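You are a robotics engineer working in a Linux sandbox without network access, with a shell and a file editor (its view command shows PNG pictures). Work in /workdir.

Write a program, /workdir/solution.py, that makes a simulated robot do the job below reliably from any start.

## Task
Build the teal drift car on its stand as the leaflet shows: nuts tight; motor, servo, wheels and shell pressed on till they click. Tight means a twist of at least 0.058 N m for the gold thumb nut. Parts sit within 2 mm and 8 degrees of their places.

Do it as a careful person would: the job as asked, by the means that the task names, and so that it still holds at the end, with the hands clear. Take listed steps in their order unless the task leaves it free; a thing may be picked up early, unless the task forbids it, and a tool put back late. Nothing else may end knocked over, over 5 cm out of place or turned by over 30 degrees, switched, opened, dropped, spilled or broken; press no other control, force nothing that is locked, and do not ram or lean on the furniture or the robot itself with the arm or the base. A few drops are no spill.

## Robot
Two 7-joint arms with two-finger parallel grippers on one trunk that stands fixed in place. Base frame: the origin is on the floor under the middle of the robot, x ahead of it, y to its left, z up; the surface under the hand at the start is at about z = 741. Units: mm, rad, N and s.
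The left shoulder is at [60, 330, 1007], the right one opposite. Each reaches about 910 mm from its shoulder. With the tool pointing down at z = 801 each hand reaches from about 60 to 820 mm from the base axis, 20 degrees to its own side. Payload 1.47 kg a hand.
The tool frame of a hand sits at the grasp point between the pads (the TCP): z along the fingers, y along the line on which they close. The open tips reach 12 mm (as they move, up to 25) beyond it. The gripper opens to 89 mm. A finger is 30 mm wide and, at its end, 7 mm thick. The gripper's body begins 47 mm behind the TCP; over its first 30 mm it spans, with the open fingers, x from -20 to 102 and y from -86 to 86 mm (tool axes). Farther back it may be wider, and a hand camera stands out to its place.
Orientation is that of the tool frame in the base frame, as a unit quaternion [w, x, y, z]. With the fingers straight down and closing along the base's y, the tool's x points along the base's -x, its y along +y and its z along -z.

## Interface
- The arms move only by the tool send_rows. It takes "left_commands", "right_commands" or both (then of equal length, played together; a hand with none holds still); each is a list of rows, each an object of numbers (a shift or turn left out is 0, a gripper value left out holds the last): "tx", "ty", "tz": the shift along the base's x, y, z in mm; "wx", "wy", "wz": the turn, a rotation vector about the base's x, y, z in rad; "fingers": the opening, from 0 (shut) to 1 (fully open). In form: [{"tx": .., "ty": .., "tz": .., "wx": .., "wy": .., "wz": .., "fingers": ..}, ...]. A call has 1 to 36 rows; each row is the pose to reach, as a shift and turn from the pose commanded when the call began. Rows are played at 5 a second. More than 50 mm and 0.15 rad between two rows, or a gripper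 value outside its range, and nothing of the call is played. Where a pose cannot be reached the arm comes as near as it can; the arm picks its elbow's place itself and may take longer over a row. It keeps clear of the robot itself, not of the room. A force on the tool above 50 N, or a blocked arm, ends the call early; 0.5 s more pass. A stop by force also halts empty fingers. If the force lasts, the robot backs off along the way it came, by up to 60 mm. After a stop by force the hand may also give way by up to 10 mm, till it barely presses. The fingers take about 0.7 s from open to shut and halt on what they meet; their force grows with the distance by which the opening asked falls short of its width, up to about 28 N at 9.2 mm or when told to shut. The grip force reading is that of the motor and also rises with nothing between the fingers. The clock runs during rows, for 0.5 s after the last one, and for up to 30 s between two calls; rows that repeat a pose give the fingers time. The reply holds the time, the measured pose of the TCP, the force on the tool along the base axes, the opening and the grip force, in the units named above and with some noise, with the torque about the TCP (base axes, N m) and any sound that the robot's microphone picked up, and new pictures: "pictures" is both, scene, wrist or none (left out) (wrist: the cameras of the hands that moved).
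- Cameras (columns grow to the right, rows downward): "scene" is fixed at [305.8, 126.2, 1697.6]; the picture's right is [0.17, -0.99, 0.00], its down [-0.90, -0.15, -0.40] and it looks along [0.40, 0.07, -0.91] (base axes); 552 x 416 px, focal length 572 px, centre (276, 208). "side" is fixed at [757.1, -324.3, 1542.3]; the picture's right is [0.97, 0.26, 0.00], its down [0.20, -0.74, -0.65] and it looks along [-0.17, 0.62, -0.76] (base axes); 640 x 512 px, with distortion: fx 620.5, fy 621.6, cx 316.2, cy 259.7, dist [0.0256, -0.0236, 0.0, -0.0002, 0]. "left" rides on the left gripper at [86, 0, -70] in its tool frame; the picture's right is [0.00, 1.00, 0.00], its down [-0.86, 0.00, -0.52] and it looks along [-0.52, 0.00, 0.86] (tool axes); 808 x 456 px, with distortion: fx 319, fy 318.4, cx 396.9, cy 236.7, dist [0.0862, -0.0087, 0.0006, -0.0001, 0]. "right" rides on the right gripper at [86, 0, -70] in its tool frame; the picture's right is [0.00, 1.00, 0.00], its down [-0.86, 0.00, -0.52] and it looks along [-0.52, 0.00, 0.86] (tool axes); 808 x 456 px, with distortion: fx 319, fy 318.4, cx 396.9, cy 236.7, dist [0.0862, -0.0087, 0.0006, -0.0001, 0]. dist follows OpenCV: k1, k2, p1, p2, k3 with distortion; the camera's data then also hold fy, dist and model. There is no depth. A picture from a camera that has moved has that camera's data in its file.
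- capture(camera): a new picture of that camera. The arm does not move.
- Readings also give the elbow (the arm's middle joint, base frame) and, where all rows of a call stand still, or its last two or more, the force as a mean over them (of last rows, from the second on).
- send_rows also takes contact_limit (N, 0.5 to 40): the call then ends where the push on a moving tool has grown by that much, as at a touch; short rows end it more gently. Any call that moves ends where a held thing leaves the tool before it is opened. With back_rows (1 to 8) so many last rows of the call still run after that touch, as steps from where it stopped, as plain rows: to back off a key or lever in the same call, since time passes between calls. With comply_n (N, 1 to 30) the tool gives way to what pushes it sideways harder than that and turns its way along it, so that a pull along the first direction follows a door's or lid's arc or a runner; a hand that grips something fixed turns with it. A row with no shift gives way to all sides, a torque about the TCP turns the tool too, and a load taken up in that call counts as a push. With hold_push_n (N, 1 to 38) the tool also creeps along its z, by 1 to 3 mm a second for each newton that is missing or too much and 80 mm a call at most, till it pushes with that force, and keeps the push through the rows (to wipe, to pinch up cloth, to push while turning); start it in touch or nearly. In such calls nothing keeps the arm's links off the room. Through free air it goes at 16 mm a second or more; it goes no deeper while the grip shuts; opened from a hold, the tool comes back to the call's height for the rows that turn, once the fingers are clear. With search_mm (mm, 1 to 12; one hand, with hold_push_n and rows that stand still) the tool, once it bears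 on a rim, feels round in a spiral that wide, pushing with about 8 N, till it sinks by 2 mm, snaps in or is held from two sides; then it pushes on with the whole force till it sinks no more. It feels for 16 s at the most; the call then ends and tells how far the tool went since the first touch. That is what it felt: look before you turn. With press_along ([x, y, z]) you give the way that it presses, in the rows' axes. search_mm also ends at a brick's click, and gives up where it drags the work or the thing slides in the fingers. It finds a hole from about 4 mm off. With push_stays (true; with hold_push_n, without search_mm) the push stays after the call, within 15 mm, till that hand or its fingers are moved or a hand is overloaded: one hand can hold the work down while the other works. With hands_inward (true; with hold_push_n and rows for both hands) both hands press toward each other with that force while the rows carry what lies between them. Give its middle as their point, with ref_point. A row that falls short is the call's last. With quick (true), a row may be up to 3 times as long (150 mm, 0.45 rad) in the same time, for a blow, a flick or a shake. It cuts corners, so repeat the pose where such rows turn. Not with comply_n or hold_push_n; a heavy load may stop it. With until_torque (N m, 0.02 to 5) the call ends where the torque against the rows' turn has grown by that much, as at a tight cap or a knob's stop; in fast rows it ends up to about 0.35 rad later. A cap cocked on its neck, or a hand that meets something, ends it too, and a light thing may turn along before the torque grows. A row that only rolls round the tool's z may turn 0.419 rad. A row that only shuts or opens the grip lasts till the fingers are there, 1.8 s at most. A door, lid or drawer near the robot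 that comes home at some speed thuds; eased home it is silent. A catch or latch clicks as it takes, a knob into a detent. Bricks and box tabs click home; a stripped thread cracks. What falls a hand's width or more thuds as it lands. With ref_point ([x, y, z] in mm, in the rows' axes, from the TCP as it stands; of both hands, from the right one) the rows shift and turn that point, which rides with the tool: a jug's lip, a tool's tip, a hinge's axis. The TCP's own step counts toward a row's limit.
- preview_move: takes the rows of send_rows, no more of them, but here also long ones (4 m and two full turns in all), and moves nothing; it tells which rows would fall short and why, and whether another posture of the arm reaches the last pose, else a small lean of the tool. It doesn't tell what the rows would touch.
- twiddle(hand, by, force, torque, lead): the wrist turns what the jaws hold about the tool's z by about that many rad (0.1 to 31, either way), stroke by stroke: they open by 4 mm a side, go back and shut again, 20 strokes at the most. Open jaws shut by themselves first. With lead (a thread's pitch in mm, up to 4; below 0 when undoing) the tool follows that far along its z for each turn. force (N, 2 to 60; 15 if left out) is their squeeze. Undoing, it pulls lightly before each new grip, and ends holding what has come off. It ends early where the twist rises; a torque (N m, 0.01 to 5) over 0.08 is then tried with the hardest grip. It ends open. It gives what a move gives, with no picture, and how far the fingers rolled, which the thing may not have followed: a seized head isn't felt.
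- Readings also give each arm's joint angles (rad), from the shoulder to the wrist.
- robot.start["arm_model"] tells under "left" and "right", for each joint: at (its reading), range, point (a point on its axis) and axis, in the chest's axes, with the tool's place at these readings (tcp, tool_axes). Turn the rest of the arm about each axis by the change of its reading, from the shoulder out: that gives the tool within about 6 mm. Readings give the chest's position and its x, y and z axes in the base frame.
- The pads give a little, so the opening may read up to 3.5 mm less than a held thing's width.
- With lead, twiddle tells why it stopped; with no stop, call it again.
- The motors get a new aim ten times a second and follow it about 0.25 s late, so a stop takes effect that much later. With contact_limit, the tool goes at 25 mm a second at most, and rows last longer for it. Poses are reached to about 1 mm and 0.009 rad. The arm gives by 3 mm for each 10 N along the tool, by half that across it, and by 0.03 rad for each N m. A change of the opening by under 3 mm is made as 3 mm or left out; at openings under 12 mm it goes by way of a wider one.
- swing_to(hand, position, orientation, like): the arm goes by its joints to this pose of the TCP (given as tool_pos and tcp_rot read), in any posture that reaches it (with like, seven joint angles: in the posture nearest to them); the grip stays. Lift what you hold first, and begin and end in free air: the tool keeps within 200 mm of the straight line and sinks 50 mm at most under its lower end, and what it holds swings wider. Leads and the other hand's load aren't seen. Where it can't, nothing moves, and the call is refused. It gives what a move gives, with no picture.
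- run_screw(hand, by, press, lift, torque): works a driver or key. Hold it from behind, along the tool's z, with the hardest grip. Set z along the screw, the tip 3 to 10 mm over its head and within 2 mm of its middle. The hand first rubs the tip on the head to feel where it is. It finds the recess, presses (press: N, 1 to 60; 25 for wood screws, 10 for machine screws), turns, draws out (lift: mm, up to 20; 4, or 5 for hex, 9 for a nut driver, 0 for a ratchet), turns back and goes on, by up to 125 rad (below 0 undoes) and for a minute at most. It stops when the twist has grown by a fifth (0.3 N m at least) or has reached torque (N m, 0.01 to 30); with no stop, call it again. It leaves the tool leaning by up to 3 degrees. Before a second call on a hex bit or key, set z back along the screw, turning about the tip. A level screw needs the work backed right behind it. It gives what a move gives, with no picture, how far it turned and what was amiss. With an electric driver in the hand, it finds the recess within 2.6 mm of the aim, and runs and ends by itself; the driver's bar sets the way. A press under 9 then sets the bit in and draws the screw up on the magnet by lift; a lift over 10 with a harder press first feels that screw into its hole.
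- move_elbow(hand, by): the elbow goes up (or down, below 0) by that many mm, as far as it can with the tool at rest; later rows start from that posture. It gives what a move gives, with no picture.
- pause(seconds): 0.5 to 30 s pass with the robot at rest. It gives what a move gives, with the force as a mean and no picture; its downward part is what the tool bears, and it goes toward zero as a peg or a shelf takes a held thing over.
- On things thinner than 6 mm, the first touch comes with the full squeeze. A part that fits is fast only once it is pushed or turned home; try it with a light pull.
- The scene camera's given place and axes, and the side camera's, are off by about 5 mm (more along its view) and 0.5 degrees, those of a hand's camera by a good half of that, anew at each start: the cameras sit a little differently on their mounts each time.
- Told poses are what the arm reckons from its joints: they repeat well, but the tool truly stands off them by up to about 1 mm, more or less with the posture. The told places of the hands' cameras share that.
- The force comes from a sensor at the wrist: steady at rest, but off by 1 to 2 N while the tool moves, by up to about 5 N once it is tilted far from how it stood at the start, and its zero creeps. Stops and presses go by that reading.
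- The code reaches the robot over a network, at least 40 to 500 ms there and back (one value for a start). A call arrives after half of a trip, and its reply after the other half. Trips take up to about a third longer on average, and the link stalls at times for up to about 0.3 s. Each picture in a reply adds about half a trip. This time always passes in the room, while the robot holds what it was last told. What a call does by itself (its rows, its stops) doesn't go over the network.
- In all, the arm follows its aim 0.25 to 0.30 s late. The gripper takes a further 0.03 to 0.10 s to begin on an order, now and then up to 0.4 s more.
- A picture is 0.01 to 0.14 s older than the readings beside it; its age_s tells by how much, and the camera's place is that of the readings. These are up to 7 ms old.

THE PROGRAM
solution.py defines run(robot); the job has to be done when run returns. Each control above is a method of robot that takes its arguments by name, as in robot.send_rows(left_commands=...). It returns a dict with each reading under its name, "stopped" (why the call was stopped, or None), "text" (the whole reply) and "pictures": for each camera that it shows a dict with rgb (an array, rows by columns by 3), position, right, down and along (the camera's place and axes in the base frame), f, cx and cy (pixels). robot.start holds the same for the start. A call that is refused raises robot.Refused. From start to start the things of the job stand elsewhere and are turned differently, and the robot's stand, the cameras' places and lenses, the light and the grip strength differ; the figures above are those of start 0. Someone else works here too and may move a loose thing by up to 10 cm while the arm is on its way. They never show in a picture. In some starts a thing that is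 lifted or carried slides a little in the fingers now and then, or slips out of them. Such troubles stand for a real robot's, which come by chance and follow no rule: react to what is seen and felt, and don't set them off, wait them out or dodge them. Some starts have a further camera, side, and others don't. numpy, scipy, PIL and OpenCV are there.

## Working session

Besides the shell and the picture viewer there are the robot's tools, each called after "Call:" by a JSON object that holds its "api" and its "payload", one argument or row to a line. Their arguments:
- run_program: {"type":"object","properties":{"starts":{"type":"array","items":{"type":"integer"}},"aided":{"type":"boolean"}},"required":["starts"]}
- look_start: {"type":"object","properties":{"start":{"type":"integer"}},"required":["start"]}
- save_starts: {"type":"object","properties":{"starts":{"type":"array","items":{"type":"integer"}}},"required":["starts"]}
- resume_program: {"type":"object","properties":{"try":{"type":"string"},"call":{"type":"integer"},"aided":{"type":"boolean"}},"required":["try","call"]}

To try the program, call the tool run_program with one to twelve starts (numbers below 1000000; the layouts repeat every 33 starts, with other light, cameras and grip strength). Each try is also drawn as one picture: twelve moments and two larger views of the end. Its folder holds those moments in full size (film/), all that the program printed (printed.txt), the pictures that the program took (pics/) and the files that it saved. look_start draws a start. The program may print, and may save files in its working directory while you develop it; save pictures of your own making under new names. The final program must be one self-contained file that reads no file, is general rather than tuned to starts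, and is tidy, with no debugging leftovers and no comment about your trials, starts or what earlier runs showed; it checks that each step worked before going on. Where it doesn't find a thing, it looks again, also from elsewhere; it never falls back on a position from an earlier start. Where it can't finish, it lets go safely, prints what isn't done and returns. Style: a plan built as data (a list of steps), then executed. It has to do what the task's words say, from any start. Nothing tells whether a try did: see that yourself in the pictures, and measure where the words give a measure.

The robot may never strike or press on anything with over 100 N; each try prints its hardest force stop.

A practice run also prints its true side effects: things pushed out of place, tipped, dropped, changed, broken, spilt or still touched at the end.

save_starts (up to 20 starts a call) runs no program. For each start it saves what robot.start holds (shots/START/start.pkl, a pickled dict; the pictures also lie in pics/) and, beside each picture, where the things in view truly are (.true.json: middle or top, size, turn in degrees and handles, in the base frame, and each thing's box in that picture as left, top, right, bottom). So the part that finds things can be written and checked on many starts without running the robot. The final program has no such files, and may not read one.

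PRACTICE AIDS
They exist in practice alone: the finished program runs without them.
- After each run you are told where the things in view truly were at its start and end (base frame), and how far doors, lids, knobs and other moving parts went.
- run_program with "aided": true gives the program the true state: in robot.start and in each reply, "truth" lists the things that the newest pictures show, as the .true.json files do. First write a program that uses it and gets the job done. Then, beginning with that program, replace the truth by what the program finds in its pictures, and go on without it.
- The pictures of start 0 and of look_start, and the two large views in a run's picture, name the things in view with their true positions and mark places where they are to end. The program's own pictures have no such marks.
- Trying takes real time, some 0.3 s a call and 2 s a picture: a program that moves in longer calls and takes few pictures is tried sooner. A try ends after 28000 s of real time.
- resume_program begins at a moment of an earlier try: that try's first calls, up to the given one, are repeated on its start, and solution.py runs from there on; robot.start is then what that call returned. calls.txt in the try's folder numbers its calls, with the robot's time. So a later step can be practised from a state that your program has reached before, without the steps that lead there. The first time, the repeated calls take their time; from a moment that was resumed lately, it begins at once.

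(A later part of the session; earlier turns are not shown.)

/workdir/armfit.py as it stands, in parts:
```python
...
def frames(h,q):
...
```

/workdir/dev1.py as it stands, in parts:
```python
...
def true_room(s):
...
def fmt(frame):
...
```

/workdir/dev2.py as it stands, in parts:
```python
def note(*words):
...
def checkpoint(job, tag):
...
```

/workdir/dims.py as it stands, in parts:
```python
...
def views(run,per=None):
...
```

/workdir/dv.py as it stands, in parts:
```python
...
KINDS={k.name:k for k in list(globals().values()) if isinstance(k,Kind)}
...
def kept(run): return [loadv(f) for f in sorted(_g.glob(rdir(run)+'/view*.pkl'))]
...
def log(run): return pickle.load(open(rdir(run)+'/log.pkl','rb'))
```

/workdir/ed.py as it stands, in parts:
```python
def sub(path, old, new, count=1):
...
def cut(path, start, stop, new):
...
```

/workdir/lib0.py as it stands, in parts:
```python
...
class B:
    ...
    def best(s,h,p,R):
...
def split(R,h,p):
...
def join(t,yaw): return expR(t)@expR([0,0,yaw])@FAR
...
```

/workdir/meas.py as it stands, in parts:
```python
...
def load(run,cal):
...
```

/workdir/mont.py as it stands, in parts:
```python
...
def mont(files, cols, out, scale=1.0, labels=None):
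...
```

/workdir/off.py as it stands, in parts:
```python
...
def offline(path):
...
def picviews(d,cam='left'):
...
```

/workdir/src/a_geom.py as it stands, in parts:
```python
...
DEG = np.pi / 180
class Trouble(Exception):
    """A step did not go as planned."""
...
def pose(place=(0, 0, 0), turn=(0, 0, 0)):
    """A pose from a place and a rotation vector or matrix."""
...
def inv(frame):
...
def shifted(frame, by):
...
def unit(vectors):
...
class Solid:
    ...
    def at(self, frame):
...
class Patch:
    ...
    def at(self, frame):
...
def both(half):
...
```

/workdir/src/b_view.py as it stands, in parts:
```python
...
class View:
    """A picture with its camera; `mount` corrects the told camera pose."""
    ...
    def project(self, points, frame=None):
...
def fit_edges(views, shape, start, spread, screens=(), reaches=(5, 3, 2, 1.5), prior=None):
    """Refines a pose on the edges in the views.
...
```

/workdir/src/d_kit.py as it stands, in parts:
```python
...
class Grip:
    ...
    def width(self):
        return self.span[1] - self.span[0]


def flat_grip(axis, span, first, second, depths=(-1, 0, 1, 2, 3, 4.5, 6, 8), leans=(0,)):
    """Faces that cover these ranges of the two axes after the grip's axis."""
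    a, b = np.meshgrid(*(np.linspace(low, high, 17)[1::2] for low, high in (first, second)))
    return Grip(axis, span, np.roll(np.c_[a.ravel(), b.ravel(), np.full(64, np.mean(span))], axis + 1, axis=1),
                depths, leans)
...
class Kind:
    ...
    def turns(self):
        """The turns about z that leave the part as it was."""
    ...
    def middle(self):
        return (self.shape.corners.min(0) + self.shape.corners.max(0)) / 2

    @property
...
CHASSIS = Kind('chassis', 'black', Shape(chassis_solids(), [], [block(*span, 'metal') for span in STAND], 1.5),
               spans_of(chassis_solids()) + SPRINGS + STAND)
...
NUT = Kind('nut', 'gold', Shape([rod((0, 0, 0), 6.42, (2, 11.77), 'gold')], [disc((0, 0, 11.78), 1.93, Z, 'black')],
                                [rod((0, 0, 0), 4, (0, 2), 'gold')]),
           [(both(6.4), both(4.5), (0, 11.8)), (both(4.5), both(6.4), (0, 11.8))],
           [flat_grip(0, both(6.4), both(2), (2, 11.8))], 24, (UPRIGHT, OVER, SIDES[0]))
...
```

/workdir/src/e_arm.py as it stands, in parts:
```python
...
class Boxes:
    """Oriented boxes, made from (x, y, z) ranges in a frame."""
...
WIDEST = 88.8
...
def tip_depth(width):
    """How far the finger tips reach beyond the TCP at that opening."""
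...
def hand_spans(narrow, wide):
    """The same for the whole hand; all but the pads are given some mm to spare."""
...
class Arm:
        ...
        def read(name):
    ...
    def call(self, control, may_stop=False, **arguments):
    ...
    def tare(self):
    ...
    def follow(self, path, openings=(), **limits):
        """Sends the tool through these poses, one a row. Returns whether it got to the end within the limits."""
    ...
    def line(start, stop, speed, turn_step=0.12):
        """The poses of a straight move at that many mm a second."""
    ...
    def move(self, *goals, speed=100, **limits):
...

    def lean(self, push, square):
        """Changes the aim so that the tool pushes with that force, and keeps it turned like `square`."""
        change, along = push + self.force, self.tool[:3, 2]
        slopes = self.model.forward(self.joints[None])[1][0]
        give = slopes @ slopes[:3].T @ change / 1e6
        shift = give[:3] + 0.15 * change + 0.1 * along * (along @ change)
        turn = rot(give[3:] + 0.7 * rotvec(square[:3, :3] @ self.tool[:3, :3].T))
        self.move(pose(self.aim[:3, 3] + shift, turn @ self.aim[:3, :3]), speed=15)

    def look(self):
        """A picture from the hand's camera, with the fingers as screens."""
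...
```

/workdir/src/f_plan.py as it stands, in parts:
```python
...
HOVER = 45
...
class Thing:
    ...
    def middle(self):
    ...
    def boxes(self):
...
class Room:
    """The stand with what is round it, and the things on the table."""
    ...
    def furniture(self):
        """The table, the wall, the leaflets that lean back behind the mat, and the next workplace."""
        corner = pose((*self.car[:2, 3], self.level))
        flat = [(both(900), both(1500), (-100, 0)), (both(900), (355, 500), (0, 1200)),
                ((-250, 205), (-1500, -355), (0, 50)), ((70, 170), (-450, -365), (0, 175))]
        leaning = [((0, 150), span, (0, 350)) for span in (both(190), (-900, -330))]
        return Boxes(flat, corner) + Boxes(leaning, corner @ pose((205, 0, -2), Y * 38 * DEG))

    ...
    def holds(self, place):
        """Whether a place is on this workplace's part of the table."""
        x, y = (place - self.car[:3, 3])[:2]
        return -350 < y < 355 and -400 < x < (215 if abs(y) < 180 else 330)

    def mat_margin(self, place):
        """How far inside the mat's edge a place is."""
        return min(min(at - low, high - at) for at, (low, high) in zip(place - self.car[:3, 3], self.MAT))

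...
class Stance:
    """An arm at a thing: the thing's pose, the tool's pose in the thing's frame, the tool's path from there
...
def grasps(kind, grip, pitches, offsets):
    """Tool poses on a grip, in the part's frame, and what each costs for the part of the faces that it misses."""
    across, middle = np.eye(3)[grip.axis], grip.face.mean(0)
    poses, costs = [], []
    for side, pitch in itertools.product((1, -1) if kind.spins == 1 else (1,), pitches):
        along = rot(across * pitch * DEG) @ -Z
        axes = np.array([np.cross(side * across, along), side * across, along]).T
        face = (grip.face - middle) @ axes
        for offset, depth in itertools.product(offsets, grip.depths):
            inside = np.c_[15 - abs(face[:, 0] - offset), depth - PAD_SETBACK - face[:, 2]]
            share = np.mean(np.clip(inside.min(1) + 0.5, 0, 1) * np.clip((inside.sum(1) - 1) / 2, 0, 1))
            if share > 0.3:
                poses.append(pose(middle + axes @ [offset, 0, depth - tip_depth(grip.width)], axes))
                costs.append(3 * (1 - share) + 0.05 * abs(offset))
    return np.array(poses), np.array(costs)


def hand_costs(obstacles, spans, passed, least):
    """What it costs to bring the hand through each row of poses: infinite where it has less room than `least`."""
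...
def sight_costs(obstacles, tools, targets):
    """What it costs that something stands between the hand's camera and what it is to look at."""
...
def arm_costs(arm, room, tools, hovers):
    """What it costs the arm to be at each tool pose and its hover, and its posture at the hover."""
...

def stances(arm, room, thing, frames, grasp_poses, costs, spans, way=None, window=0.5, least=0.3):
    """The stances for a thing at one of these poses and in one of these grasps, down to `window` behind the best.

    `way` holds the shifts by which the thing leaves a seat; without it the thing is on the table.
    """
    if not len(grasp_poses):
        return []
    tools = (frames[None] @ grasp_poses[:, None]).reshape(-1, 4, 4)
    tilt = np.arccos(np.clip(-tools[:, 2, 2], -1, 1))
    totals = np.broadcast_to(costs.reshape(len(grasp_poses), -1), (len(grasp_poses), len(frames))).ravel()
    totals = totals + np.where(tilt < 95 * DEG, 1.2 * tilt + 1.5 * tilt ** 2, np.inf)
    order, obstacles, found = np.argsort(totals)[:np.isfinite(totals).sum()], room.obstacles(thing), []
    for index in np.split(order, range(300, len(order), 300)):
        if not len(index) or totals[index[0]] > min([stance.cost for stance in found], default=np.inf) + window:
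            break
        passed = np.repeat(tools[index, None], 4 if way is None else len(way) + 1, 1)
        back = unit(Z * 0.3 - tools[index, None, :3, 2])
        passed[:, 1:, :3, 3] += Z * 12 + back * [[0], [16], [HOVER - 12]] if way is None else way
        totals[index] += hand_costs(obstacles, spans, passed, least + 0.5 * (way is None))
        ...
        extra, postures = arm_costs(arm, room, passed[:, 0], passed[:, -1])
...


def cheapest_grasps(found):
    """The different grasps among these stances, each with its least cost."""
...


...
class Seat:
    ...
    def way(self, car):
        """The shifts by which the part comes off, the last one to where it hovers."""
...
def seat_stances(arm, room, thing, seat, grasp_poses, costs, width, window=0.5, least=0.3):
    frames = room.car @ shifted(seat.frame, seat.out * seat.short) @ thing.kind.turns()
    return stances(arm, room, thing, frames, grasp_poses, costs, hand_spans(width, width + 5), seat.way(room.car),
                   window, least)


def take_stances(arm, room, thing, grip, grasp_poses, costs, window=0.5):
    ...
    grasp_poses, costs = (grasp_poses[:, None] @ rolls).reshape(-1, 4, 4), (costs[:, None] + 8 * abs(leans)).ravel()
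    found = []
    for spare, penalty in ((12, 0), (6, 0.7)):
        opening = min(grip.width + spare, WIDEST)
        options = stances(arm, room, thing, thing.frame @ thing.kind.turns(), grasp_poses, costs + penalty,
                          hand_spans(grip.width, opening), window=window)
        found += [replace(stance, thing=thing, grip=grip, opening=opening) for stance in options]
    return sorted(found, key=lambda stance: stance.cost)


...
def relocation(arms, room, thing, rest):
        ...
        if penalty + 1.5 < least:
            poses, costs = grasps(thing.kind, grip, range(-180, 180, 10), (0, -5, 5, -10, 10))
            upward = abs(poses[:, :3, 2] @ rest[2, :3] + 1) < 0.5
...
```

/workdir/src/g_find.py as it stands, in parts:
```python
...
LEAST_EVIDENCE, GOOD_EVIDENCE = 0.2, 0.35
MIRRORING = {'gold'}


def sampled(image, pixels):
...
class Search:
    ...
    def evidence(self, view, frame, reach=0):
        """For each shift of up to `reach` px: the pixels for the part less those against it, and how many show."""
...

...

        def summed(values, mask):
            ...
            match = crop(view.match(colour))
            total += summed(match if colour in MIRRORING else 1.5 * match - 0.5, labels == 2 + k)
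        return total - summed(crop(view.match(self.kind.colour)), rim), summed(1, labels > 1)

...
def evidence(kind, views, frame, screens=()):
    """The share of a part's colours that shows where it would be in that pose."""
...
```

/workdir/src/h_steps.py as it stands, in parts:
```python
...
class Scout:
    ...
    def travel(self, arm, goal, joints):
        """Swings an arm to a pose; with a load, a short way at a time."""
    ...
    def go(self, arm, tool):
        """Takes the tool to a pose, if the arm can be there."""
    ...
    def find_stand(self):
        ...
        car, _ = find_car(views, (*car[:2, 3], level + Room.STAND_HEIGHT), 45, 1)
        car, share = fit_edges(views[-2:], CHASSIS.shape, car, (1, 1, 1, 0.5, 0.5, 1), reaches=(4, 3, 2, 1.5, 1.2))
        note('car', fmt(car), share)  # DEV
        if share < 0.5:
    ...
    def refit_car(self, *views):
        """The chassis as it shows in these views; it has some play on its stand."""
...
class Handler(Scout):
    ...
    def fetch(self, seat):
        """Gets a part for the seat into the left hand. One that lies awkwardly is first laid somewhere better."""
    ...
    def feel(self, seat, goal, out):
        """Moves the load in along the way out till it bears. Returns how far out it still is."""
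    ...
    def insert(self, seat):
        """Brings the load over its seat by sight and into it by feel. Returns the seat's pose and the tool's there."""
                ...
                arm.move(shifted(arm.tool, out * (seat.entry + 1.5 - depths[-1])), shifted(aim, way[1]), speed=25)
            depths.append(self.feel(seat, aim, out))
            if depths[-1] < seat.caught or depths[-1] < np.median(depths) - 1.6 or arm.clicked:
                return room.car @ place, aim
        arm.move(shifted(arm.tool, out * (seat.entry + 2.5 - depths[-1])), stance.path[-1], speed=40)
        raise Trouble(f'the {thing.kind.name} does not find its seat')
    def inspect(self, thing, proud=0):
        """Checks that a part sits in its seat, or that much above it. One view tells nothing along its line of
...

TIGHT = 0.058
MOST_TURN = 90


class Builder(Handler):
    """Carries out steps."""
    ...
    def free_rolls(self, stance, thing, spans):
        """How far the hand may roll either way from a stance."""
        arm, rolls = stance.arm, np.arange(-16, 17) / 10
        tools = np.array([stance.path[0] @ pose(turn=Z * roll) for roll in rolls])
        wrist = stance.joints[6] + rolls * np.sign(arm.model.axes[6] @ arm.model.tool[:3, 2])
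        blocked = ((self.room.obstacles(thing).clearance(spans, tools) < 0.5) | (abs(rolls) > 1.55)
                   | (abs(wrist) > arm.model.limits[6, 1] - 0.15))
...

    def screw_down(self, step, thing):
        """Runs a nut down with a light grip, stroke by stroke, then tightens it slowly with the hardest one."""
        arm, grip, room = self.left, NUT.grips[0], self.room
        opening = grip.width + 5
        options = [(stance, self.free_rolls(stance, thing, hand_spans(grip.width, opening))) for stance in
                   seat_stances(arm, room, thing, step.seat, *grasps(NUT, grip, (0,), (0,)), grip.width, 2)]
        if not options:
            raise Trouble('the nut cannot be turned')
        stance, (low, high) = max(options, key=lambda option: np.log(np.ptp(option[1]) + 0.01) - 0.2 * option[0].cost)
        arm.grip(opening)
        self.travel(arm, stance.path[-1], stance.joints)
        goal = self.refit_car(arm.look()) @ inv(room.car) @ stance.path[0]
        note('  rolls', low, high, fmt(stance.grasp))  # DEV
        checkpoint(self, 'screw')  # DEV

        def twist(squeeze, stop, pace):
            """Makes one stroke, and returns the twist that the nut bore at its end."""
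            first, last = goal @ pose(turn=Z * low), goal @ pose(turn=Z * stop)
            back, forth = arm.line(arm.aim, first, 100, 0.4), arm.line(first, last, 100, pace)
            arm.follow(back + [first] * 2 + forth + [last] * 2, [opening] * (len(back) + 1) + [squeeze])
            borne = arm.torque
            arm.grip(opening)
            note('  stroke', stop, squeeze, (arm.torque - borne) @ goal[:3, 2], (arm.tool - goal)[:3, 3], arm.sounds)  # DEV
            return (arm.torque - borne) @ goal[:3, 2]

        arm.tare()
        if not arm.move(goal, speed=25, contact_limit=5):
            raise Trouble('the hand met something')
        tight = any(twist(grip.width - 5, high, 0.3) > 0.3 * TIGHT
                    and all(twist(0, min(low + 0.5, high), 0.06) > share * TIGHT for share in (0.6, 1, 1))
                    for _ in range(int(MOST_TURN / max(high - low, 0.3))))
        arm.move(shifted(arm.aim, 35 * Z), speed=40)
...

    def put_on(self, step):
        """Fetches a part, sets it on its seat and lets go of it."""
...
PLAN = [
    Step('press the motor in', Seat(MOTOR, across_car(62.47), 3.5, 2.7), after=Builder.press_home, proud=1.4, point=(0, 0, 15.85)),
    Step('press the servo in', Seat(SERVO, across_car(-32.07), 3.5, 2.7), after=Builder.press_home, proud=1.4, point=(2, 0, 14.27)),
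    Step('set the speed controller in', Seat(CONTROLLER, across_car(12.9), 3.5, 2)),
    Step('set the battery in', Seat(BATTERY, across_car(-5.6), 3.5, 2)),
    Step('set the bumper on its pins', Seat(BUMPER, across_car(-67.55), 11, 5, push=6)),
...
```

```bash
cd /workdir
python - <<'EOF'
from ed import *
cut('h','    def screw_down(self, step, thing):','    def put_on(self, step):','''    def screw_down(self, step, thing):
        """Turns a nut, stroke by stroke within the room that the fingers have, till it twice bears the twist."""
        arm, grip, room = self.left, replace(NUT.grips[0], depths=(4.5,)), self.room
        opening = grip.width + 8
        options = [(stance, self.free_rolls(stance, thing, hand_spans(grip.width, opening))) for stance in
                   seat_stances(arm, room, thing, step.seat, *grasps(NUT, grip, (0,), (0,)), grip.width, 2)]
        if not options:
            raise Trouble('the nut cannot be turned')
        stance, (low, high) = max(options, key=lambda option: np.log(np.ptp(option[1]) + 0.01) - 0.2 * option[0].cost)
        arm.grip(opening)
        self.travel(arm, stance.path[-1], stance.joints)
        goal = self.refit_car(arm.look()) @ inv(room.car) @ stance.path[0]
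        note('  rolls', low, high, fmt(stance.grasp))  # DEV
        checkpoint(self, 'screw')  # DEV
        arm.tare()
        if not arm.move(goal, speed=25, contact_limit=5):
            raise Trouble('the hand met something')
        borne = 0
        for _ in range(int(MOST_TURN / max(high - low, 0.3))):
            arm.follow(arm.line(arm.aim, goal @ pose(turn=Z * low), 100, 0.4))
            borne = borne + 1 if arm.twiddle(high - low, TWIST, THREAD) else 0
            note('  stroke', (arm.tool - goal)[:3, 3], self.robot.last['text'].split('fingers rolled')[-1].replace('\\n', ' '), arm.sounds)  # DEV
            if borne == 2:
                break
        arm.move(shifted(arm.aim, 35 * Z), speed=40)
        if borne < 2:
            raise Trouble('the nut does not come tight')
        self.inspect(thing)

''')
sub('h','TIGHT = 0.058\nMOST_TURN = 90\n','TWIST = 0.085\nTHREAD = 0.7\nMOST_TURN = 70\n')
sub('h',"rolls = stance.arm, np.arange(-16, 17) / 10","rolls = stance.arm, np.arange(-15, 16) / 10")
sub('h',"(abs(rolls) > 1.55)","(abs(rolls) > 1.45)")
sub('e','''    def lean(self, push, square):''','''    def twiddle(self, by, torque, lead):
        """Turns what is between the fingers, and lets go. Returns whether the twist rose to that torque."""
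        self.call('twiddle', True, hand=self.hand, by=float(by), torque=torque, lead=lead)
        self.aim, self.opening = self.tool, self.width
        return 'rose to the torque' in (self.stopped or '')

    def lean(self, push, square):''')
sub('d','''        return (self.shape.corners.min(0) + self.shape.corners.max(0)) / 2
''','''        return Z * (self.shape.corners.min(0) + self.shape.corners.max(0)) / 2
''')
sub('h','''        car, share = fit_edges(views[-2:], CHASSIS.shape, car, (1, 1, 1, 0.5, 0.5, 1), reaches=(4, 3, 2, 1.5, 1.2))
''','''        car, share = max((fit_edges(views[-2:], CHASSIS.shape, shifted(car, (x, y, 0)), (1, 1, 1, 0.5, 0.5, 1),
                                    reaches=(4, 3, 2, 1.5, 1.2)) for x in (-2.5, 0, 2.5) for y in (-5, -2.5, 0, 2.5, 5)),
                         key=lambda fit: fit[1])
''')
sub('h','''            depths.append(self.feel(seat, aim, out))
''','''            depths.append(self.feel(seat, aim, out))
            if min(depths) > seat.entry + 3.5:
                break
''')
EOF
cat > t.py <<'EOF'
exec(open('off.py').read())
for d in sorted(_g.glob('runs/018*')+_g.glob('runs/020*')):
  for v in kept(d):
    if v.tag=='hover' and v.kind in('motor','servo'):
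        K=KINDS[v.kind]; room=Room(pose((655,125,797))); out=[]
        for f in (v.at,v.at@pose(turn=Z*np.pi)):
            g,sh=fit_edges([v],K.shape,f,(2,2,.2,.3,.3,6),(),(5,3,2,1.5)); out.append(f'{evidence(K,[v],g):.2f}/{sh:.2f}')
        print(d[-10:],v.kind,out,v.at[2,3].round())
EOF
python t.py
```

```text
018_start2 motor ['0.63/0.67', '0.60/0.72'] 741.0
018_start2 servo ['0.76/0.96', '0.51/0.83'] 741.0
018_start7 motor ['0.67/0.79', '0.64/0.81'] 742.0
018_start7 servo ['0.71/0.87', '0.46/0.83'] 742.0
018_start7 servo ['0.77/0.96', '0.51/0.82'] 742.0
018_start9 motor ['0.69/0.88', '0.66/0.71'] 742.0
018_start9 motor ['0.68/0.94', '0.65/0.77'] 742.0
018_start9 servo ['0.76/0.97', '0.52/0.83'] 742.0
20_start10 motor ['0.73/0.74', '0.76/0.85'] 740.0
20_start10 motor ['0.62/0.75', '0.54/0.66'] 742.0
20_start10 motor ['0.63/0.76', '0.61/0.77'] 742.0
20_start10 servo ['0.69/0.87', '0.33/0.78'] 742.0
20_start10 servo ['0.77/0.92', '0.51/0.83'] 742.0
020_start2 motor ['0.65/0.66', '0.63/0.69'] 742.0
020_start2 servo ['0.75/0.96', '0.50/0.81'] 742.0
020_start3 motor ['0.66/0.75', '0.63/0.75'] 742.0
020_start3 servo ['0.77/0.92', '0.52/0.82'] 742.0
020_start7 motor ['0.69/0.79', '0.67/0.80'] 742.0
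020_start7 servo ['0.75/0.96', '0.50/0.82'] 742.0
```

```bash
cd /workdir && python - <<'EOF'
from ed import *
sub('g',"""            total += summed(match if colour in MIRRORING else 1.5 * match - 0.5, labels == 2 + k)
""","""            weight = 1 if colour in (self.kind.colour, 'black') else TELLING
            total += weight * summed(match if colour in MIRRORING else 1.5 * match - 0.5, labels == 2 + k)
""")
sub('g',"MIRRORING = {'gold'}\n","MIRRORING = {'gold'}\nTELLING = 5  # how much more a small piece of another colour counts: it tells which way round a part lies\n")
EOF
python t.py | grep motor
cat > sim.py <<'EOF'
exec(open('off.py').read())
def setup(s):
    class R: start=pickle.load(open(f'/workdir/shots/{s}/start.pkl','rb'))
    job=Builder(R); job.room=true_room(s); return job
def describe(take):
    g=take.grasp; grip=take.grip; loc=(grip.face.mean(0)-g[:3,3])@g[:3,:3]
    til=lambda T:np.degrees(np.arccos(min(1,-T[2,2])))
    return f"{take.arm.hand[0]}{take.cost:.1f}(ax{grip.axis} o{-loc[0]:.0f} d{tip_depth(grip.width)-loc[2]:.1f} t{til(take.path[0]):.0f})"
def play(job,steps=PLAN,verbose=False):
    room=job.room; out=[]
    def take(st):
        job.got=st
        if st.cost>4.3 or verbose: out.append('take '+describe(st))
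        return True
    def relocate(t,l):
        out.append(f'{t.thing.middle[:2].round()} reloc {describe(t)} -> {l.frame[:2,3].round()} {l.cost:.1f}'); t.thing.frame=l.frame; t.thing.support=None
    job.take,job.relocate=take,relocate
    for step in steps:
        seat=step.seat; n=len(out); t0=time.time()
        try: job.fetch(seat); th=job.got.thing
        except Trouble as e:
            th=next((t for t in room.things if t.kind is seat.kind and not t.seat),None); out.append(f'**FAIL {e} {th and th.middle.round()}')
        if len(out)>n: out.insert(n,'| '+seat.kind.name[:5]); out.append(f'{time.time()-t0:.0f}s')
        if th: th.frame=room.car@seat.frame; th.seat=seat
    return ' '.join(out)
if __name__=='__main__':
  for s in map(int,sys.argv[1:]):
    t0=time.time(); job=setup(s); print('start',s,job.room.car[:2,3],play(job),f'[{time.time()-t0:.0f}s]',flush=True)
EOF
export OMP_NUM_THREADS=1 OPENBLAS_NUM_THREADS=1; (python sim.py $(seq 0 2 32) > s0.txt &  python sim.py $(seq 1 2 31) > s1.txt; wait); sort -n -k2 s0.txt s1.txt
```

```text
018_start2 motor ['0.74/0.67', '0.60/0.72'] 741.0
018_start7 motor ['0.77/0.79', '0.64/0.81'] 742.0
018_start9 motor ['0.80/0.88', '0.66/0.71'] 742.0
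018_start9 motor ['0.79/0.94', '0.65/0.77'] 742.0
20_start10 motor ['0.73/0.74', '0.89/0.85'] 740.0
20_start10 motor ['0.72/0.75', '0.54/0.66'] 742.0
20_start10 motor ['0.72/0.76', '0.61/0.77'] 742.0
020_start2 motor ['0.76/0.66', '0.63/0.69'] 742.0
020_start3 motor ['0.76/0.75', '0.63/0.75'] 742.0
020_start7 motor ['0.79/0.79', '0.67/0.80'] 742.0
Still running in the background as job /tmp/bash_jobs.1000/be7e5c16d56f (pid 5998).
```

```bash
cd /workdir && sort -n -k2 s0.txt s1.txt
```

```text
start 0 [656. 175.] | speed [696. 243.] reloc l1.3(ax1 o-0 d2.0 t0) -> [565. -85.] 2.9 4s | batte **FAIL the battery cannot be taken [754. 169. 747.] 8s [40s]
start 1 [655. 125.] | bumpe [585. 174.] reloc l3.2(ax1 o-10 d2.0 t0) -> [535. 225.] 3.7 9s | nut [800. 168.] reloc l2.0(ax0 o-0 d2.0 t10) -> [520. 195.] 3.0 25s [63s]
start 2 [655. 175.]  [30s]
start 3 [655. 125.] | nut [761. 159.] reloc l1.6(ax0 o-10 d4.5 t0) -> [685. 240.] 2.5 9s | nut [793. 112.] reloc l2.2(ax0 o-0 d2.0 t10) -> [685. 240.] 3.3 24s [57s]
start 4 [655. 125.] | servo [649. 169.] reloc l3.3(ax0 o10 d1.0 t0) -> [ 505. -135.] 4.4 7s | speed [519. 103.] reloc l1.3(ax1 o-0 d2.0 t0) -> [ 505. -135.] 2.3 3s | bumpe [566. 147.] reloc l2.6(ax1 o10 d1.0 t0) -> [460. 150.] 4.1 7s [40s]
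start 5 [706. 175.] | motor [754. 230.] reloc l1.5(ax1 o5 d3.0 t0) -> [625. -10.] 2.4 3s | speed [659. 481.] reloc l2.9(ax0 o0 d0.0 t10) -> [625. -10.] 4.4 5s | bumpe [796. 214.] reloc l5.6(ax1 o10 d0.0 t10) -> [610. -25.] 8.3 8s | nut [896. 296.] reloc l3.8(ax0 o10 d1.0 t40) -> [685. 350.] 5.9 16s [61s]
start 6 [655. 125.] | batte [672.  47.] reloc l1.7(ax1 o-0 d2.0 t0) -> [565. -90.] 2.2 3s | nut [805. 231.] reloc l1.9(ax0 o-0 d2.0 t10) -> [505. 195.] 3.0 23s | shell [ 785. -140.] reloc r3.2(ax1 o-0 d7.0 t11) -> [ 430. -135.] 5.1 8s [62s]
start 7 [655. 125.]  [28s]
start 8 [656. 125.] | bumpe [617.  64.] reloc l1.7(ax1 o-0 d2.0 t0) -> [550.  15.] 2.1 5s | nut [743. 128.] reloc l2.8(ax0 o5 d1.0 t0) -> [580.  15.] 3.3 23s [56s]
start 9 [655. 125.] | nut [772.  61.] reloc l1.9(ax0 o-0 d2.0 t10) -> [505. 120.] 3.0 10s [38s]
start 10 [655. 125.] | servo [558. 120.] reloc l2.0(ax1 o-0 d3.0 t0) -> [505. 120.] 2.2 3s | speed take l4.9(ax0 o9 d0.0 t0) 5s | bumpe [726.  45.] reloc l2.5(ax1 o-0 d0.0 t10) -> [520. -15.] 3.5 6s | nut [755. 105.] reloc l1.7(ax0 o10 d3.0 t10) -> [520.  60.] 2.6 7s [44s]
start 11 [655. 125.] | motor [782. -94.] reloc l2.1(ax0 o10 d4.5 t40) -> [520. 180.] 5.3 5s | speed [758.  61.] reloc l2.1(ax1 o-0 d0.0 t10) -> [505. 165.] 3.1 6s | nut [ 721. -175.] reloc r2.3(ax0 o-0 d4.5 t0) -> [ 505. -105.] 3.0 12s [49s]
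start 12 [705. 225.] | motor [851. -13.] reloc l3.3(ax0 o10 d4.5 t50) -> [580.  40.] 6.2 5s | servo [854. 232.] reloc l2.9(ax0 o-0 d-1.0 t20) -> [580.  40.] 4.4 6s | batte [629. 184.] reloc l1.7(ax1 o-0 d2.0 t0) -> [565.  40.] 2.2 3s | nut [803. 311.] reloc l1.6(ax0 o-0 d2.0 t10) -> [565.  55.] 2.8 8s | shell **FAIL the shell cannot be taken [678. -98. 762.] 4s [46s]
start 13 [655. 125.] | nut [819. 128.] reloc l2.2(ax0 o10 d3.0 t20) -> [595.   0.] 3.5 18s | shell [ 710. -125.] reloc r1.5(ax1 o-0 d13.0 t0) -> [ 550. -105.] 1.9 7s [47s]
start 14 [655. 125.] | servo [800.  99.] reloc l2.5(ax0 o-10 d2.0 t20) -> [580. -75.] 3.9 5s | nut [777. 217.] reloc l1.8(ax0 o-0 d2.0 t10) -> [505. 180.] 2.9 9s | nut [677. -98.] reloc l1.6(ax0 o-0 d2.0 t10) -> [580. -75.] 2.2 7s | shell [ 756. -134.] reloc r2.2(ax1 o-0 d10.0 t4) -> [ 430. -135.] 4.1 6s [48s]
start 15 [656. 125.] | servo [812. 123.] reloc l2.8(ax1 o5 d0.0 t20) -> [505. 120.] 4.2 5s | speed [743. 428.] reloc l2.9(ax1 o0 d0.0 t10) -> [520. 180.] 4.3 4s | nut [726. -11.] reloc l1.6(ax0 o-0 d2.0 t10) -> [520. -15.] 2.5 9s | nut [752.  34.] reloc l1.6(ax0 o-0 d2.0 t10) -> [520.   0.] 2.5 8s | wheel [664. -61.] reloc r1.7(ax0 o-0 d4.5 t0) -> [520. -75.] 2.0 21s [69s]
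start 16 [656. 175.]  [23s]
start 17 [655. 125.] | servo [570. 138.] reloc l2.9(ax0 o10 d0.0 t10) -> [565. 300.] 4.2 6s | batte [658. 193.] reloc l3.7(ax0 o10 d1.0 t30) -> [685. 255.] 5.2 5s | bumpe [781. -41.] reloc l3.8(ax0 o10 d1.0 t40) -> [640. 300.] 6.7 6s | nut [787. -96.] reloc r3.6(ax0 o-0 d2.0 t10) -> [505. 120.] 5.3 20s | nut [767. 169.] reloc l1.7(ax0 o-0 d2.0 t10) -> [685. 240.] 2.6 8s [66s]
start 18 [655. 175.] | servo [644. 252.] reloc l1.5(ax1 o-0 d1.0 t0) -> [475. 305.] 2.7 3s | bumpe [720. -40.] reloc l2.8(ax1 o0 d0.0 t10) -> [520. 260.] 4.1 6s [30s]
start 19 [655. 125.] | servo [735. 142.] reloc l3.4(ax1 o10 d1.0 t0) -> [505. 135.] 4.0 5s | speed [791. 112.] reloc l2.9(ax1 o5 d-0.0 t20) -> [505.  90.] 4.3 5s | nut [ 685. -194.] reloc r2.5(ax0 o5 d4.5 t0) -> [ 505. -135.] 3.2 11s [44s]
start 20 [656. 125.] | servo [787. 311.] reloc l2.3(ax1 o0 d1.0 t10) -> [ 505. -135.] 3.9 5s | nut [725. 154.] reloc l3.8(ax0 o5 d0.0 t10) -> [595. 240.] 4.7 20s [48s]
start 21 [655. 125.] | batte [589. 413.] reloc l2.9(ax1 o-0 d2.0 t0) -> [ 535. -105.] 4.3 4s | bumpe [809. 178.] reloc l3.2(ax1 o-0 d0.0 t10) -> [ 535. -105.] 4.6 5s | nut [655. -80.] reloc l1.5(ax0 o-10 d4.5 t0) -> [ 550. -105.] 2.0 7s [37s]
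start 22 [655. 125.] | bumpe [735.  64.] reloc l2.5(ax1 o-0 d0.0 t10) -> [550. 270.] 3.9 6s [30s]
start 24 [655. 125.] | batte **FAIL the battery cannot be taken [592. 155. 747.] 6s [29s]
start 26 [656. 125.] | motor [722. -67.] reloc l1.1(ax0 o10 d4.5 t20) -> [520. -45.] 2.3 3s | nut [790. -98.] reloc r3.7(ax0 o-0 d2.0 t10) -> [535. -45.] 4.7 19s [44s]
```

```bash
cd /workdir && cat > plot.py <<'EOF'
def topview(room,centre,size=170,sc=2.6,extra=()):
    n=int(2*size*sc); im=np.full((n,n,3),255,np.uint8)
    def px(P): return np.c_[(centre[1]-P[:,1]+size)*sc,(centre[0]-P[:,0]+size)*sc].astype(np.int32)
    def draw(B,col,zmax=1000):
        for c,h,a in zip(B.centres,B.halves,B.axes):
            P=c+(np.array(list(itertools.product((-1,1),repeat=3)))*h)@a.T
            cv2.polylines(im,[cv2.convexHull(px(P))],True,col,1)
    draw(room.furniture(),(160,160,160)); draw(Boxes(CHASSIS.spans,room.car),(0,0,0))
    for t in room.things:
        if not t.seat: draw(t.boxes(),(0,0,255)); cv2.putText(im,t.kind.name[:4],tuple(map(int,px(t.middle[None])[0])),0,.4,(255,0,0))
    for B in extra: draw(B,(0,160,0))
    return im
EOF
cat > t.py <<'EOF'
exec(open('sim.py').read().split("if __name__")[0]); exec(open('plot.py').read())
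mont([topview(true_room(s),c,130,2.2) for s,c in ((0,(754,169)),(12,(678,-98)),(23,(733,100)),(24,(592,155)))],4,'v/m.png')
EOF
python t.py; sort -n -k2 s0.txt s1.txt | tail -9
```

```text
start 16 [656. 175.]  [23s]
start 17 [655. 125.] | servo [570. 138.] reloc l2.9(ax0 o10 d0.0 t10) -> [565. 300.] 4.2 6s | batte [658. 193.] reloc l3.7(ax0 o10 d1.0 t30) -> [685. 255.] 5.2 5s | bumpe [781. -41.] reloc l3.8(ax0 o10 d1.0 t40) -> [640. 300.] 6.7 6s | nut [787. -96.] reloc r3.6(ax0 o-0 d2.0 t10) -> [505. 120.] 5.3 20s | nut [767. 169.] reloc l1.7(ax0 o-0 d2.0 t10) -> [685. 240.] 2.6 8s [66s]
start 18 [655. 175.] | servo [644. 252.] reloc l1.5(ax1 o-0 d1.0 t0) -> [475. 305.] 2.7 3s | bumpe [720. -40.] reloc l2.8(ax1 o0 d0.0 t10) -> [520. 260.] 4.1 6s [30s]
start 19 [655. 125.] | servo [735. 142.] reloc l3.4(ax1 o10 d1.0 t0) -> [505. 135.] 4.0 5s | speed [791. 112.] reloc l2.9(ax1 o5 d-0.0 t20) -> [505.  90.] 4.3 5s | nut [ 685. -194.] reloc r2.5(ax0 o5 d4.5 t0) -> [ 505. -135.] 3.2 11s [44s]
start 20 [656. 125.] | servo [787. 311.] reloc l2.3(ax1 o0 d1.0 t10) -> [ 505. -135.] 3.9 5s | nut [725. 154.] reloc l3.8(ax0 o5 d0.0 t10) -> [595. 240.] 4.7 20s [48s]
start 21 [655. 125.] | batte [589. 413.] reloc l2.9(ax1 o-0 d2.0 t0) -> [ 535. -105.] 4.3 4s | bumpe [809. 178.] reloc l3.2(ax1 o-0 d0.0 t10) -> [ 535. -105.] 4.6 5s | nut [655. -80.] reloc l1.5(ax0 o-10 d4.5 t0) -> [ 550. -105.] 2.0 7s [37s]
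start 22 [655. 125.] | bumpe [735.  64.] reloc l2.5(ax1 o-0 d0.0 t10) -> [550. 270.] 3.9 6s [30s]
start 24 [655. 125.] | batte **FAIL the battery cannot be taken [592. 155. 747.] 6s [29s]
start 26 [656. 125.] | motor [722. -67.] reloc l1.1(ax0 o10 d4.5 t20) -> [520. -45.] 2.3 3s | nut [790. -98.] reloc r3.7(ax0 o-0 d2.0 t10) -> [535. -45.] 4.7 19s [44s]
```

View /workdir/v/m.png

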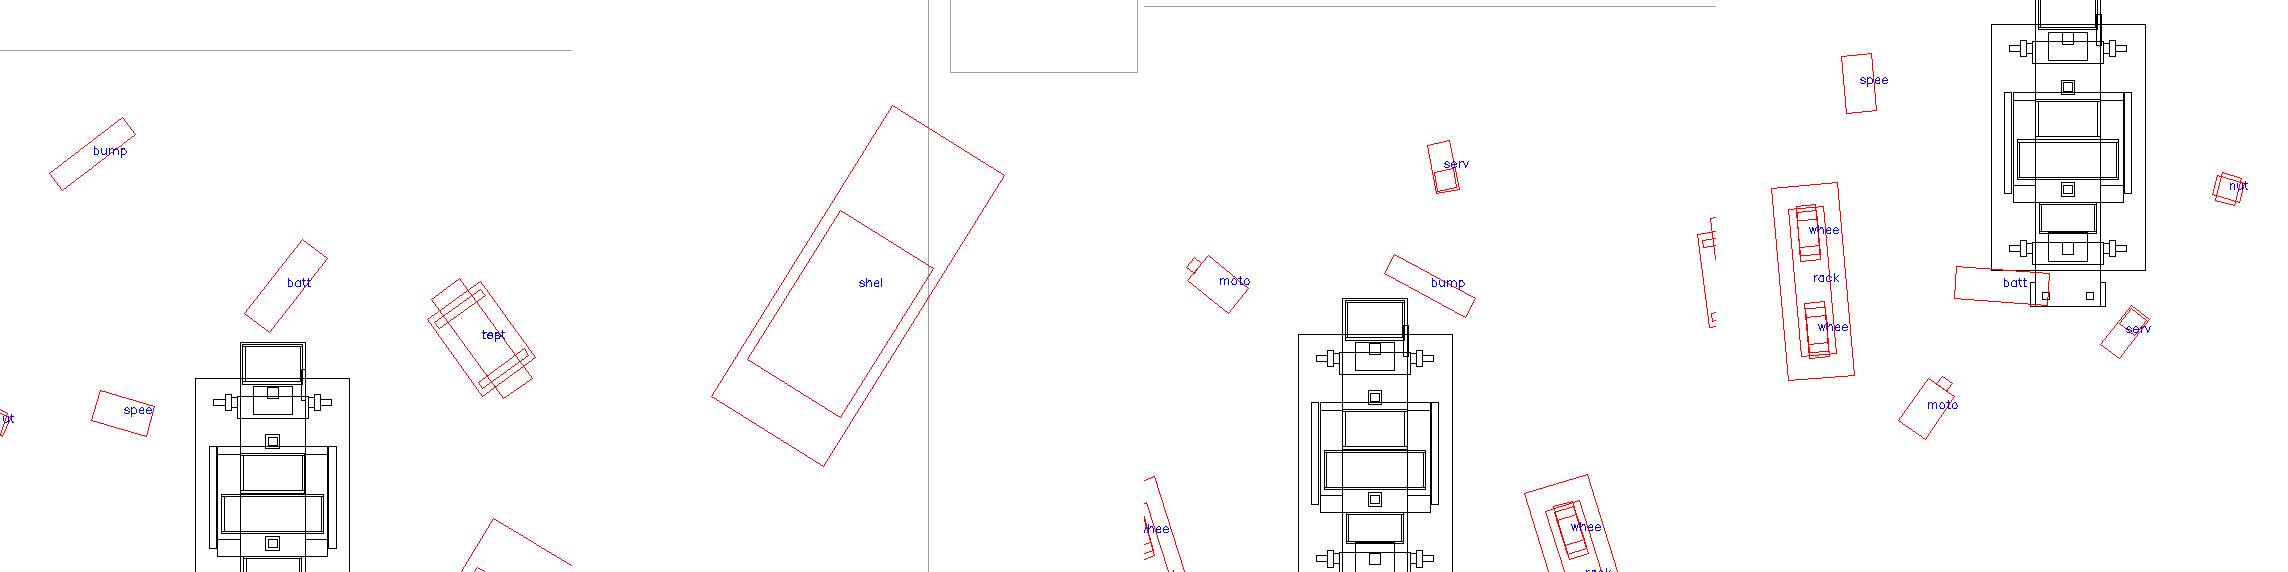

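```bash
cd /workdir && cat > t.py <<'EOF'
exec(open('sim.py').read().split("if __name__")[0])
S={}
for s in range(33):
    car=true_room(s).car
    for f in _g.glob(f'shots/{s}/pics/*.true.json'):
        for t in json.load(open(f))['things']:
            c=np.array(t['centre'])-car[:3,3]*[1,1,0]
            if c[1]<-345: S.setdefault(t['name'],{})[s]=(*c[:2].round(),t['foot_top_z'][1],*t.get('size',[])[:2],t['yaw'])
for k,v in S.items(): print(k,len(v),sorted(set(v.values()))[:4])
ims=[]
for s in (12,5,26):
    st=pickle.load(open(f'shots/{s}/start.pkl','rb')); v=View(st['pictures']['scene']); car=true_room(s).car
    xs,ys=np.meshgrid(np.arange(300,-300,-1.),np.arange(-250,-650,-1.),indexing='ij')
    p=v.project(np.stack([xs+car[0,3],ys+car[1,3],0*xs+742],-1)).astype(np.float32)
    im=cv2.remap(np.ascontiguousarray(v.rgb[:,:,::-1]),p[...,0],p[...,1],cv2.INTER_CUBIC)
    for y in (-350,-400,-450): cv2.line(im,(-250-y,0),(-250-y,600),(0,255,255),1)
    ims.append(gam(im,.8))
mont(ims,3,'v/m.png')
EOF
python t.py; sort -n -k2 s0.txt s1.txt | tail -10 | grep -v -E "start (16|17|18|19|20|21|22|24|26) "
```

```text
green start lamp 13 [(np.float64(-116.0), np.float64(-465.0), 769.0, 24.0, 22.0, -81.0), (np.float64(-115.0), np.float64(-465.0), 769.0, 24.0, 22.0, -81.0)]
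red start lamp 8 [(np.float64(-48.0), np.float64(-435.0), 769.0, 24.0, 22.0, -84.0), (np.float64(-47.0), np.float64(-435.0), 769.0, 24.0, 22.0, -84.0)]
start 23 [655. 125.] | motor [734. 196.] reloc l1.5(ax1 o-0 d2.0 t0) -> [520.  90.] 3.1 4s | servo [787.  94.] reloc l2.7(ax1 o5 d0.0 t20) -> [505. 105.] 4.1 5s | bumpe **FAIL the bumper cannot be taken [733. 100. 747.] 6s | nut [753. -89.] reloc r3.1(ax0 o-0 d2.0 t10) -> [505.  90.] 4.2 17s [53s]
start 28 [656. 125.] | motor [678. 436.] reloc l3.6(ax1 o5 d0.0 t10) -> [520. 210.] 4.9 3s | nut [797. -31.] reloc l2.5(ax0 o10 d3.0 t30) -> [505. 150.] 4.4 20s | nut [800.  13.] reloc l2.5(ax0 o10 d3.0 t30) -> [505. 150.] 4.4 18s [62s]
```

View /workdir/v/m.png

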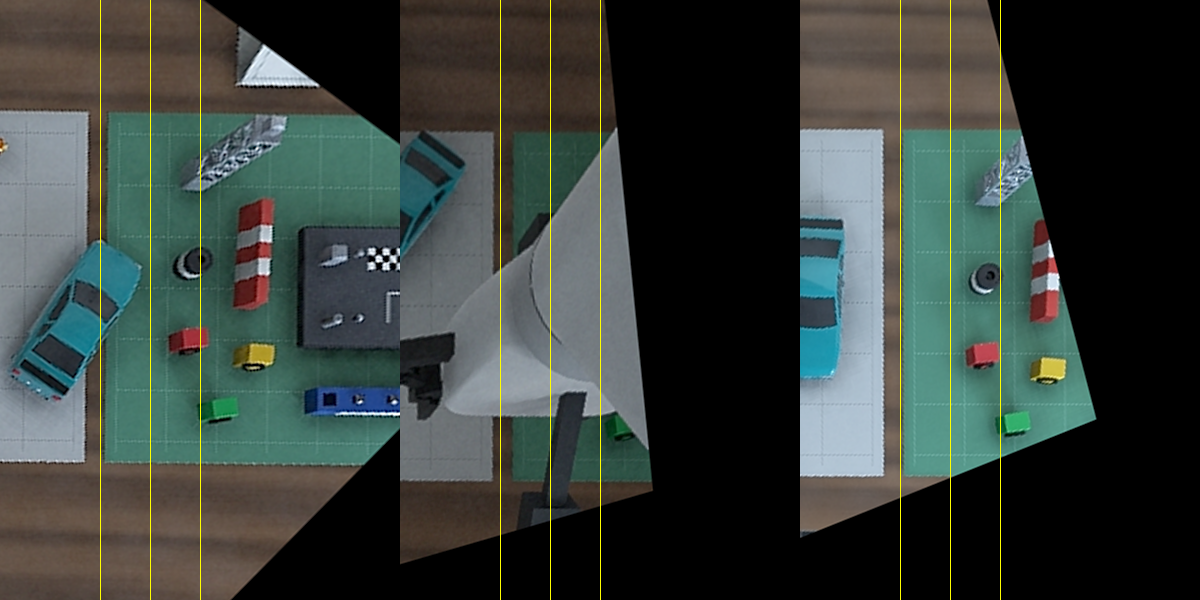

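```bash
cd /workdir && pkill -f sim.py; python - <<'EOF'
from ed import *
sub('f',"((-250, 205), (-1500, -355), (0, 50)), ((70, 170), (-450, -365), (0, 175))]","((-180, 205), (-1500, -412), (0, 50)), ((85, 160), (-480, -412), (0, 175))]")
sub('f',"(both(190), (-900, -330))","(both(190), (-900, -470))")
sub('f',"return -350 < y < 355","return -395 < y < 355")
sub('f',"            if share > 0.3:\n","            if share > 0.3 or share * grip.area > 45:\n")
sub('d','''        return self.span[1] - self.span[0]

''','''        return self.span[1] - self.span[0]

    @property
    def area(self):
        return np.sort(np.ptp(self.face, axis=0))[1:].prod()

''')
cut('f','def stances(arm, room, thing','def cheapest_grasps','''def stances(arm, room, thing, frames, grasp_poses, costs, spans, way=None, aside=(0, 0, 0), window=0.5, least=0.3):
    """The stances for a thing at one of these poses and in one of these grasps, down to `window` behind the best.

    `way` holds the shifts by which the thing leaves a seat. Without it the thing is on the table, and leaves
    upward, then back along the tool and `aside`.
    """
    if not len(grasp_poses):
        return []
    tools = (frames[None] @ grasp_poses[:, None]).reshape(-1, 4, 4)
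    tilt = np.arccos(np.clip(-tools[:, 2, 2], -1, 1))
    totals = np.broadcast_to(costs.reshape(len(grasp_poses), -1), (len(grasp_poses), len(frames))).ravel()
    totals = totals + np.where(tilt < 95 * DEG, 1.2 * tilt + 1.5 * tilt ** 2, np.inf)
    order, obstacles, found = np.argsort(totals)[:np.isfinite(totals).sum()], room.obstacles(thing), []
    for index in np.split(order, range(300, len(order), 300)):
        if not len(index) or totals[index[0]] > min([stance.cost for stance in found], default=np.inf) + window:
            break
        passed, carried = (np.repeat(at[:, None], 4 if way is None else len(way) + 1, 1)
                           for at in (tools[index], frames[index % len(frames)]))
        back = unit(Z * 0.3 + aside - tools[index, None, :3, 2])
        for poses in (passed, carried):
            poses[:, 1:, :3, 3] += Z * 12 + back * [[0], [16], [HOVER - 12]] if way is None else way
        totals[index] += hand_costs(obstacles, spans, passed, least + 0.5 * (way is None))
        if way is None:
            totals[index] += hand_costs(obstacles, thing.kind.spans, carried[:, 2:], 0.5)
        index, passed = index[np.isfinite(totals[index])], passed[np.isfinite(totals[index])]
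        extra, postures = arm_costs(arm, room, passed[:, 0], passed[:, -1])
        if way is None:
            extra += sight_costs(obstacles, passed[:, 1], frames[index % len(frames), :3] @ [*thing.kind.middle, 1])
        found += [Stance(arm, frames[k % len(frames)], grasp_poses[k // len(frames)], path, joints, totals[k] + more)
                  for k, path, joints, more in zip(index, passed, postures, extra) if np.isfinite(more)]
    return sorted(found, key=lambda stance: stance.cost)


''')
sub('f','''seat.way(room.car),
                   window, least)''','''seat.way(room.car),
                   window=window, least=least)''')
sub('f','''    found = []
    for spare, penalty in ((12, 0), (6, 0.7)):
        opening = min(grip.width + spare, WIDEST)
        options = stances(arm, room, thing, thing.frame @ thing.kind.turns(), grasp_poses, costs + penalty,
                          hand_spans(grip.width, opening), window=window)
''','''    found = []
    for (spare, penalty), aside in itertools.product(((12, 0), (6, 0.7)), room.ways_out(thing)):
        opening = min(grip.width + spare, WIDEST)
        options = stances(arm, room, thing, thing.frame @ thing.kind.turns(), grasp_poses,
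                          costs + penalty + 0.3 * aside.any(), hand_spans(grip.width, opening), aside=aside, window=window)
''')
sub('f','''    def mat_margin(self, place):''','''    def ways_out(self, thing):
        """How a thing may swerve as it is lifted: not at all, or away from the car where it lies close to that."""
        x, y, _ = thing.middle - self.car[:3, 3]
        away = np.array([x - np.clip(x, -55, 55), y, 0])
        return [0 * away] + [1.5 * unit(away)] * bool(np.linalg.norm(away) < 60)

    def mat_margin(self, place):''')
sub('f',"range(-180, 180, 10), (0, -5, 5, -10, 10))","range(-180, 180, 10), range(-25, 26, 5))")
EOF
cat > t.py <<'EOF'
exec(open('sim.py').read().split("if __name__")[0])
for s,n in ((0,5),(24,4),(23,5),(12,13)):
    t0=time.time(); job=setup(s)
    steps=PLAN[:n] if n<13 else PLAN[12:]
    print(s,play(job,steps),time.time()-t0,flush=True)
EOF
OMP_NUM_THREADS=1 python t.py
```

```text
0 | speed [696. 243.] reloc l1.3(ax1 o-0 d2.0 t0) -> [565. -85.] 2.9 4s | batte [754. 169.] reloc l3.4(ax1 o5 d-1.0 t0) -> [430. 200.] 4.9 14s 22.322717428207397
24 | batte [592. 155.] reloc l4.3(ax1 o25 d2.0 t0) -> [520.  45.] 4.7 14s 15.799968004226685
23 | motor [734. 196.] reloc l1.5(ax1 o-0 d2.0 t0) -> [520.  90.] 3.1 6s | servo [787.  94.] reloc l2.7(ax1 o5 d0.0 t20) -> [505. 105.] 4.1 7s | bumpe [733. 100.] reloc r8.2(ax1 o10 d-1.0 t60) -> [520. 300.] 12.7 15s 29.749093770980835
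12  1.096569299697876
```

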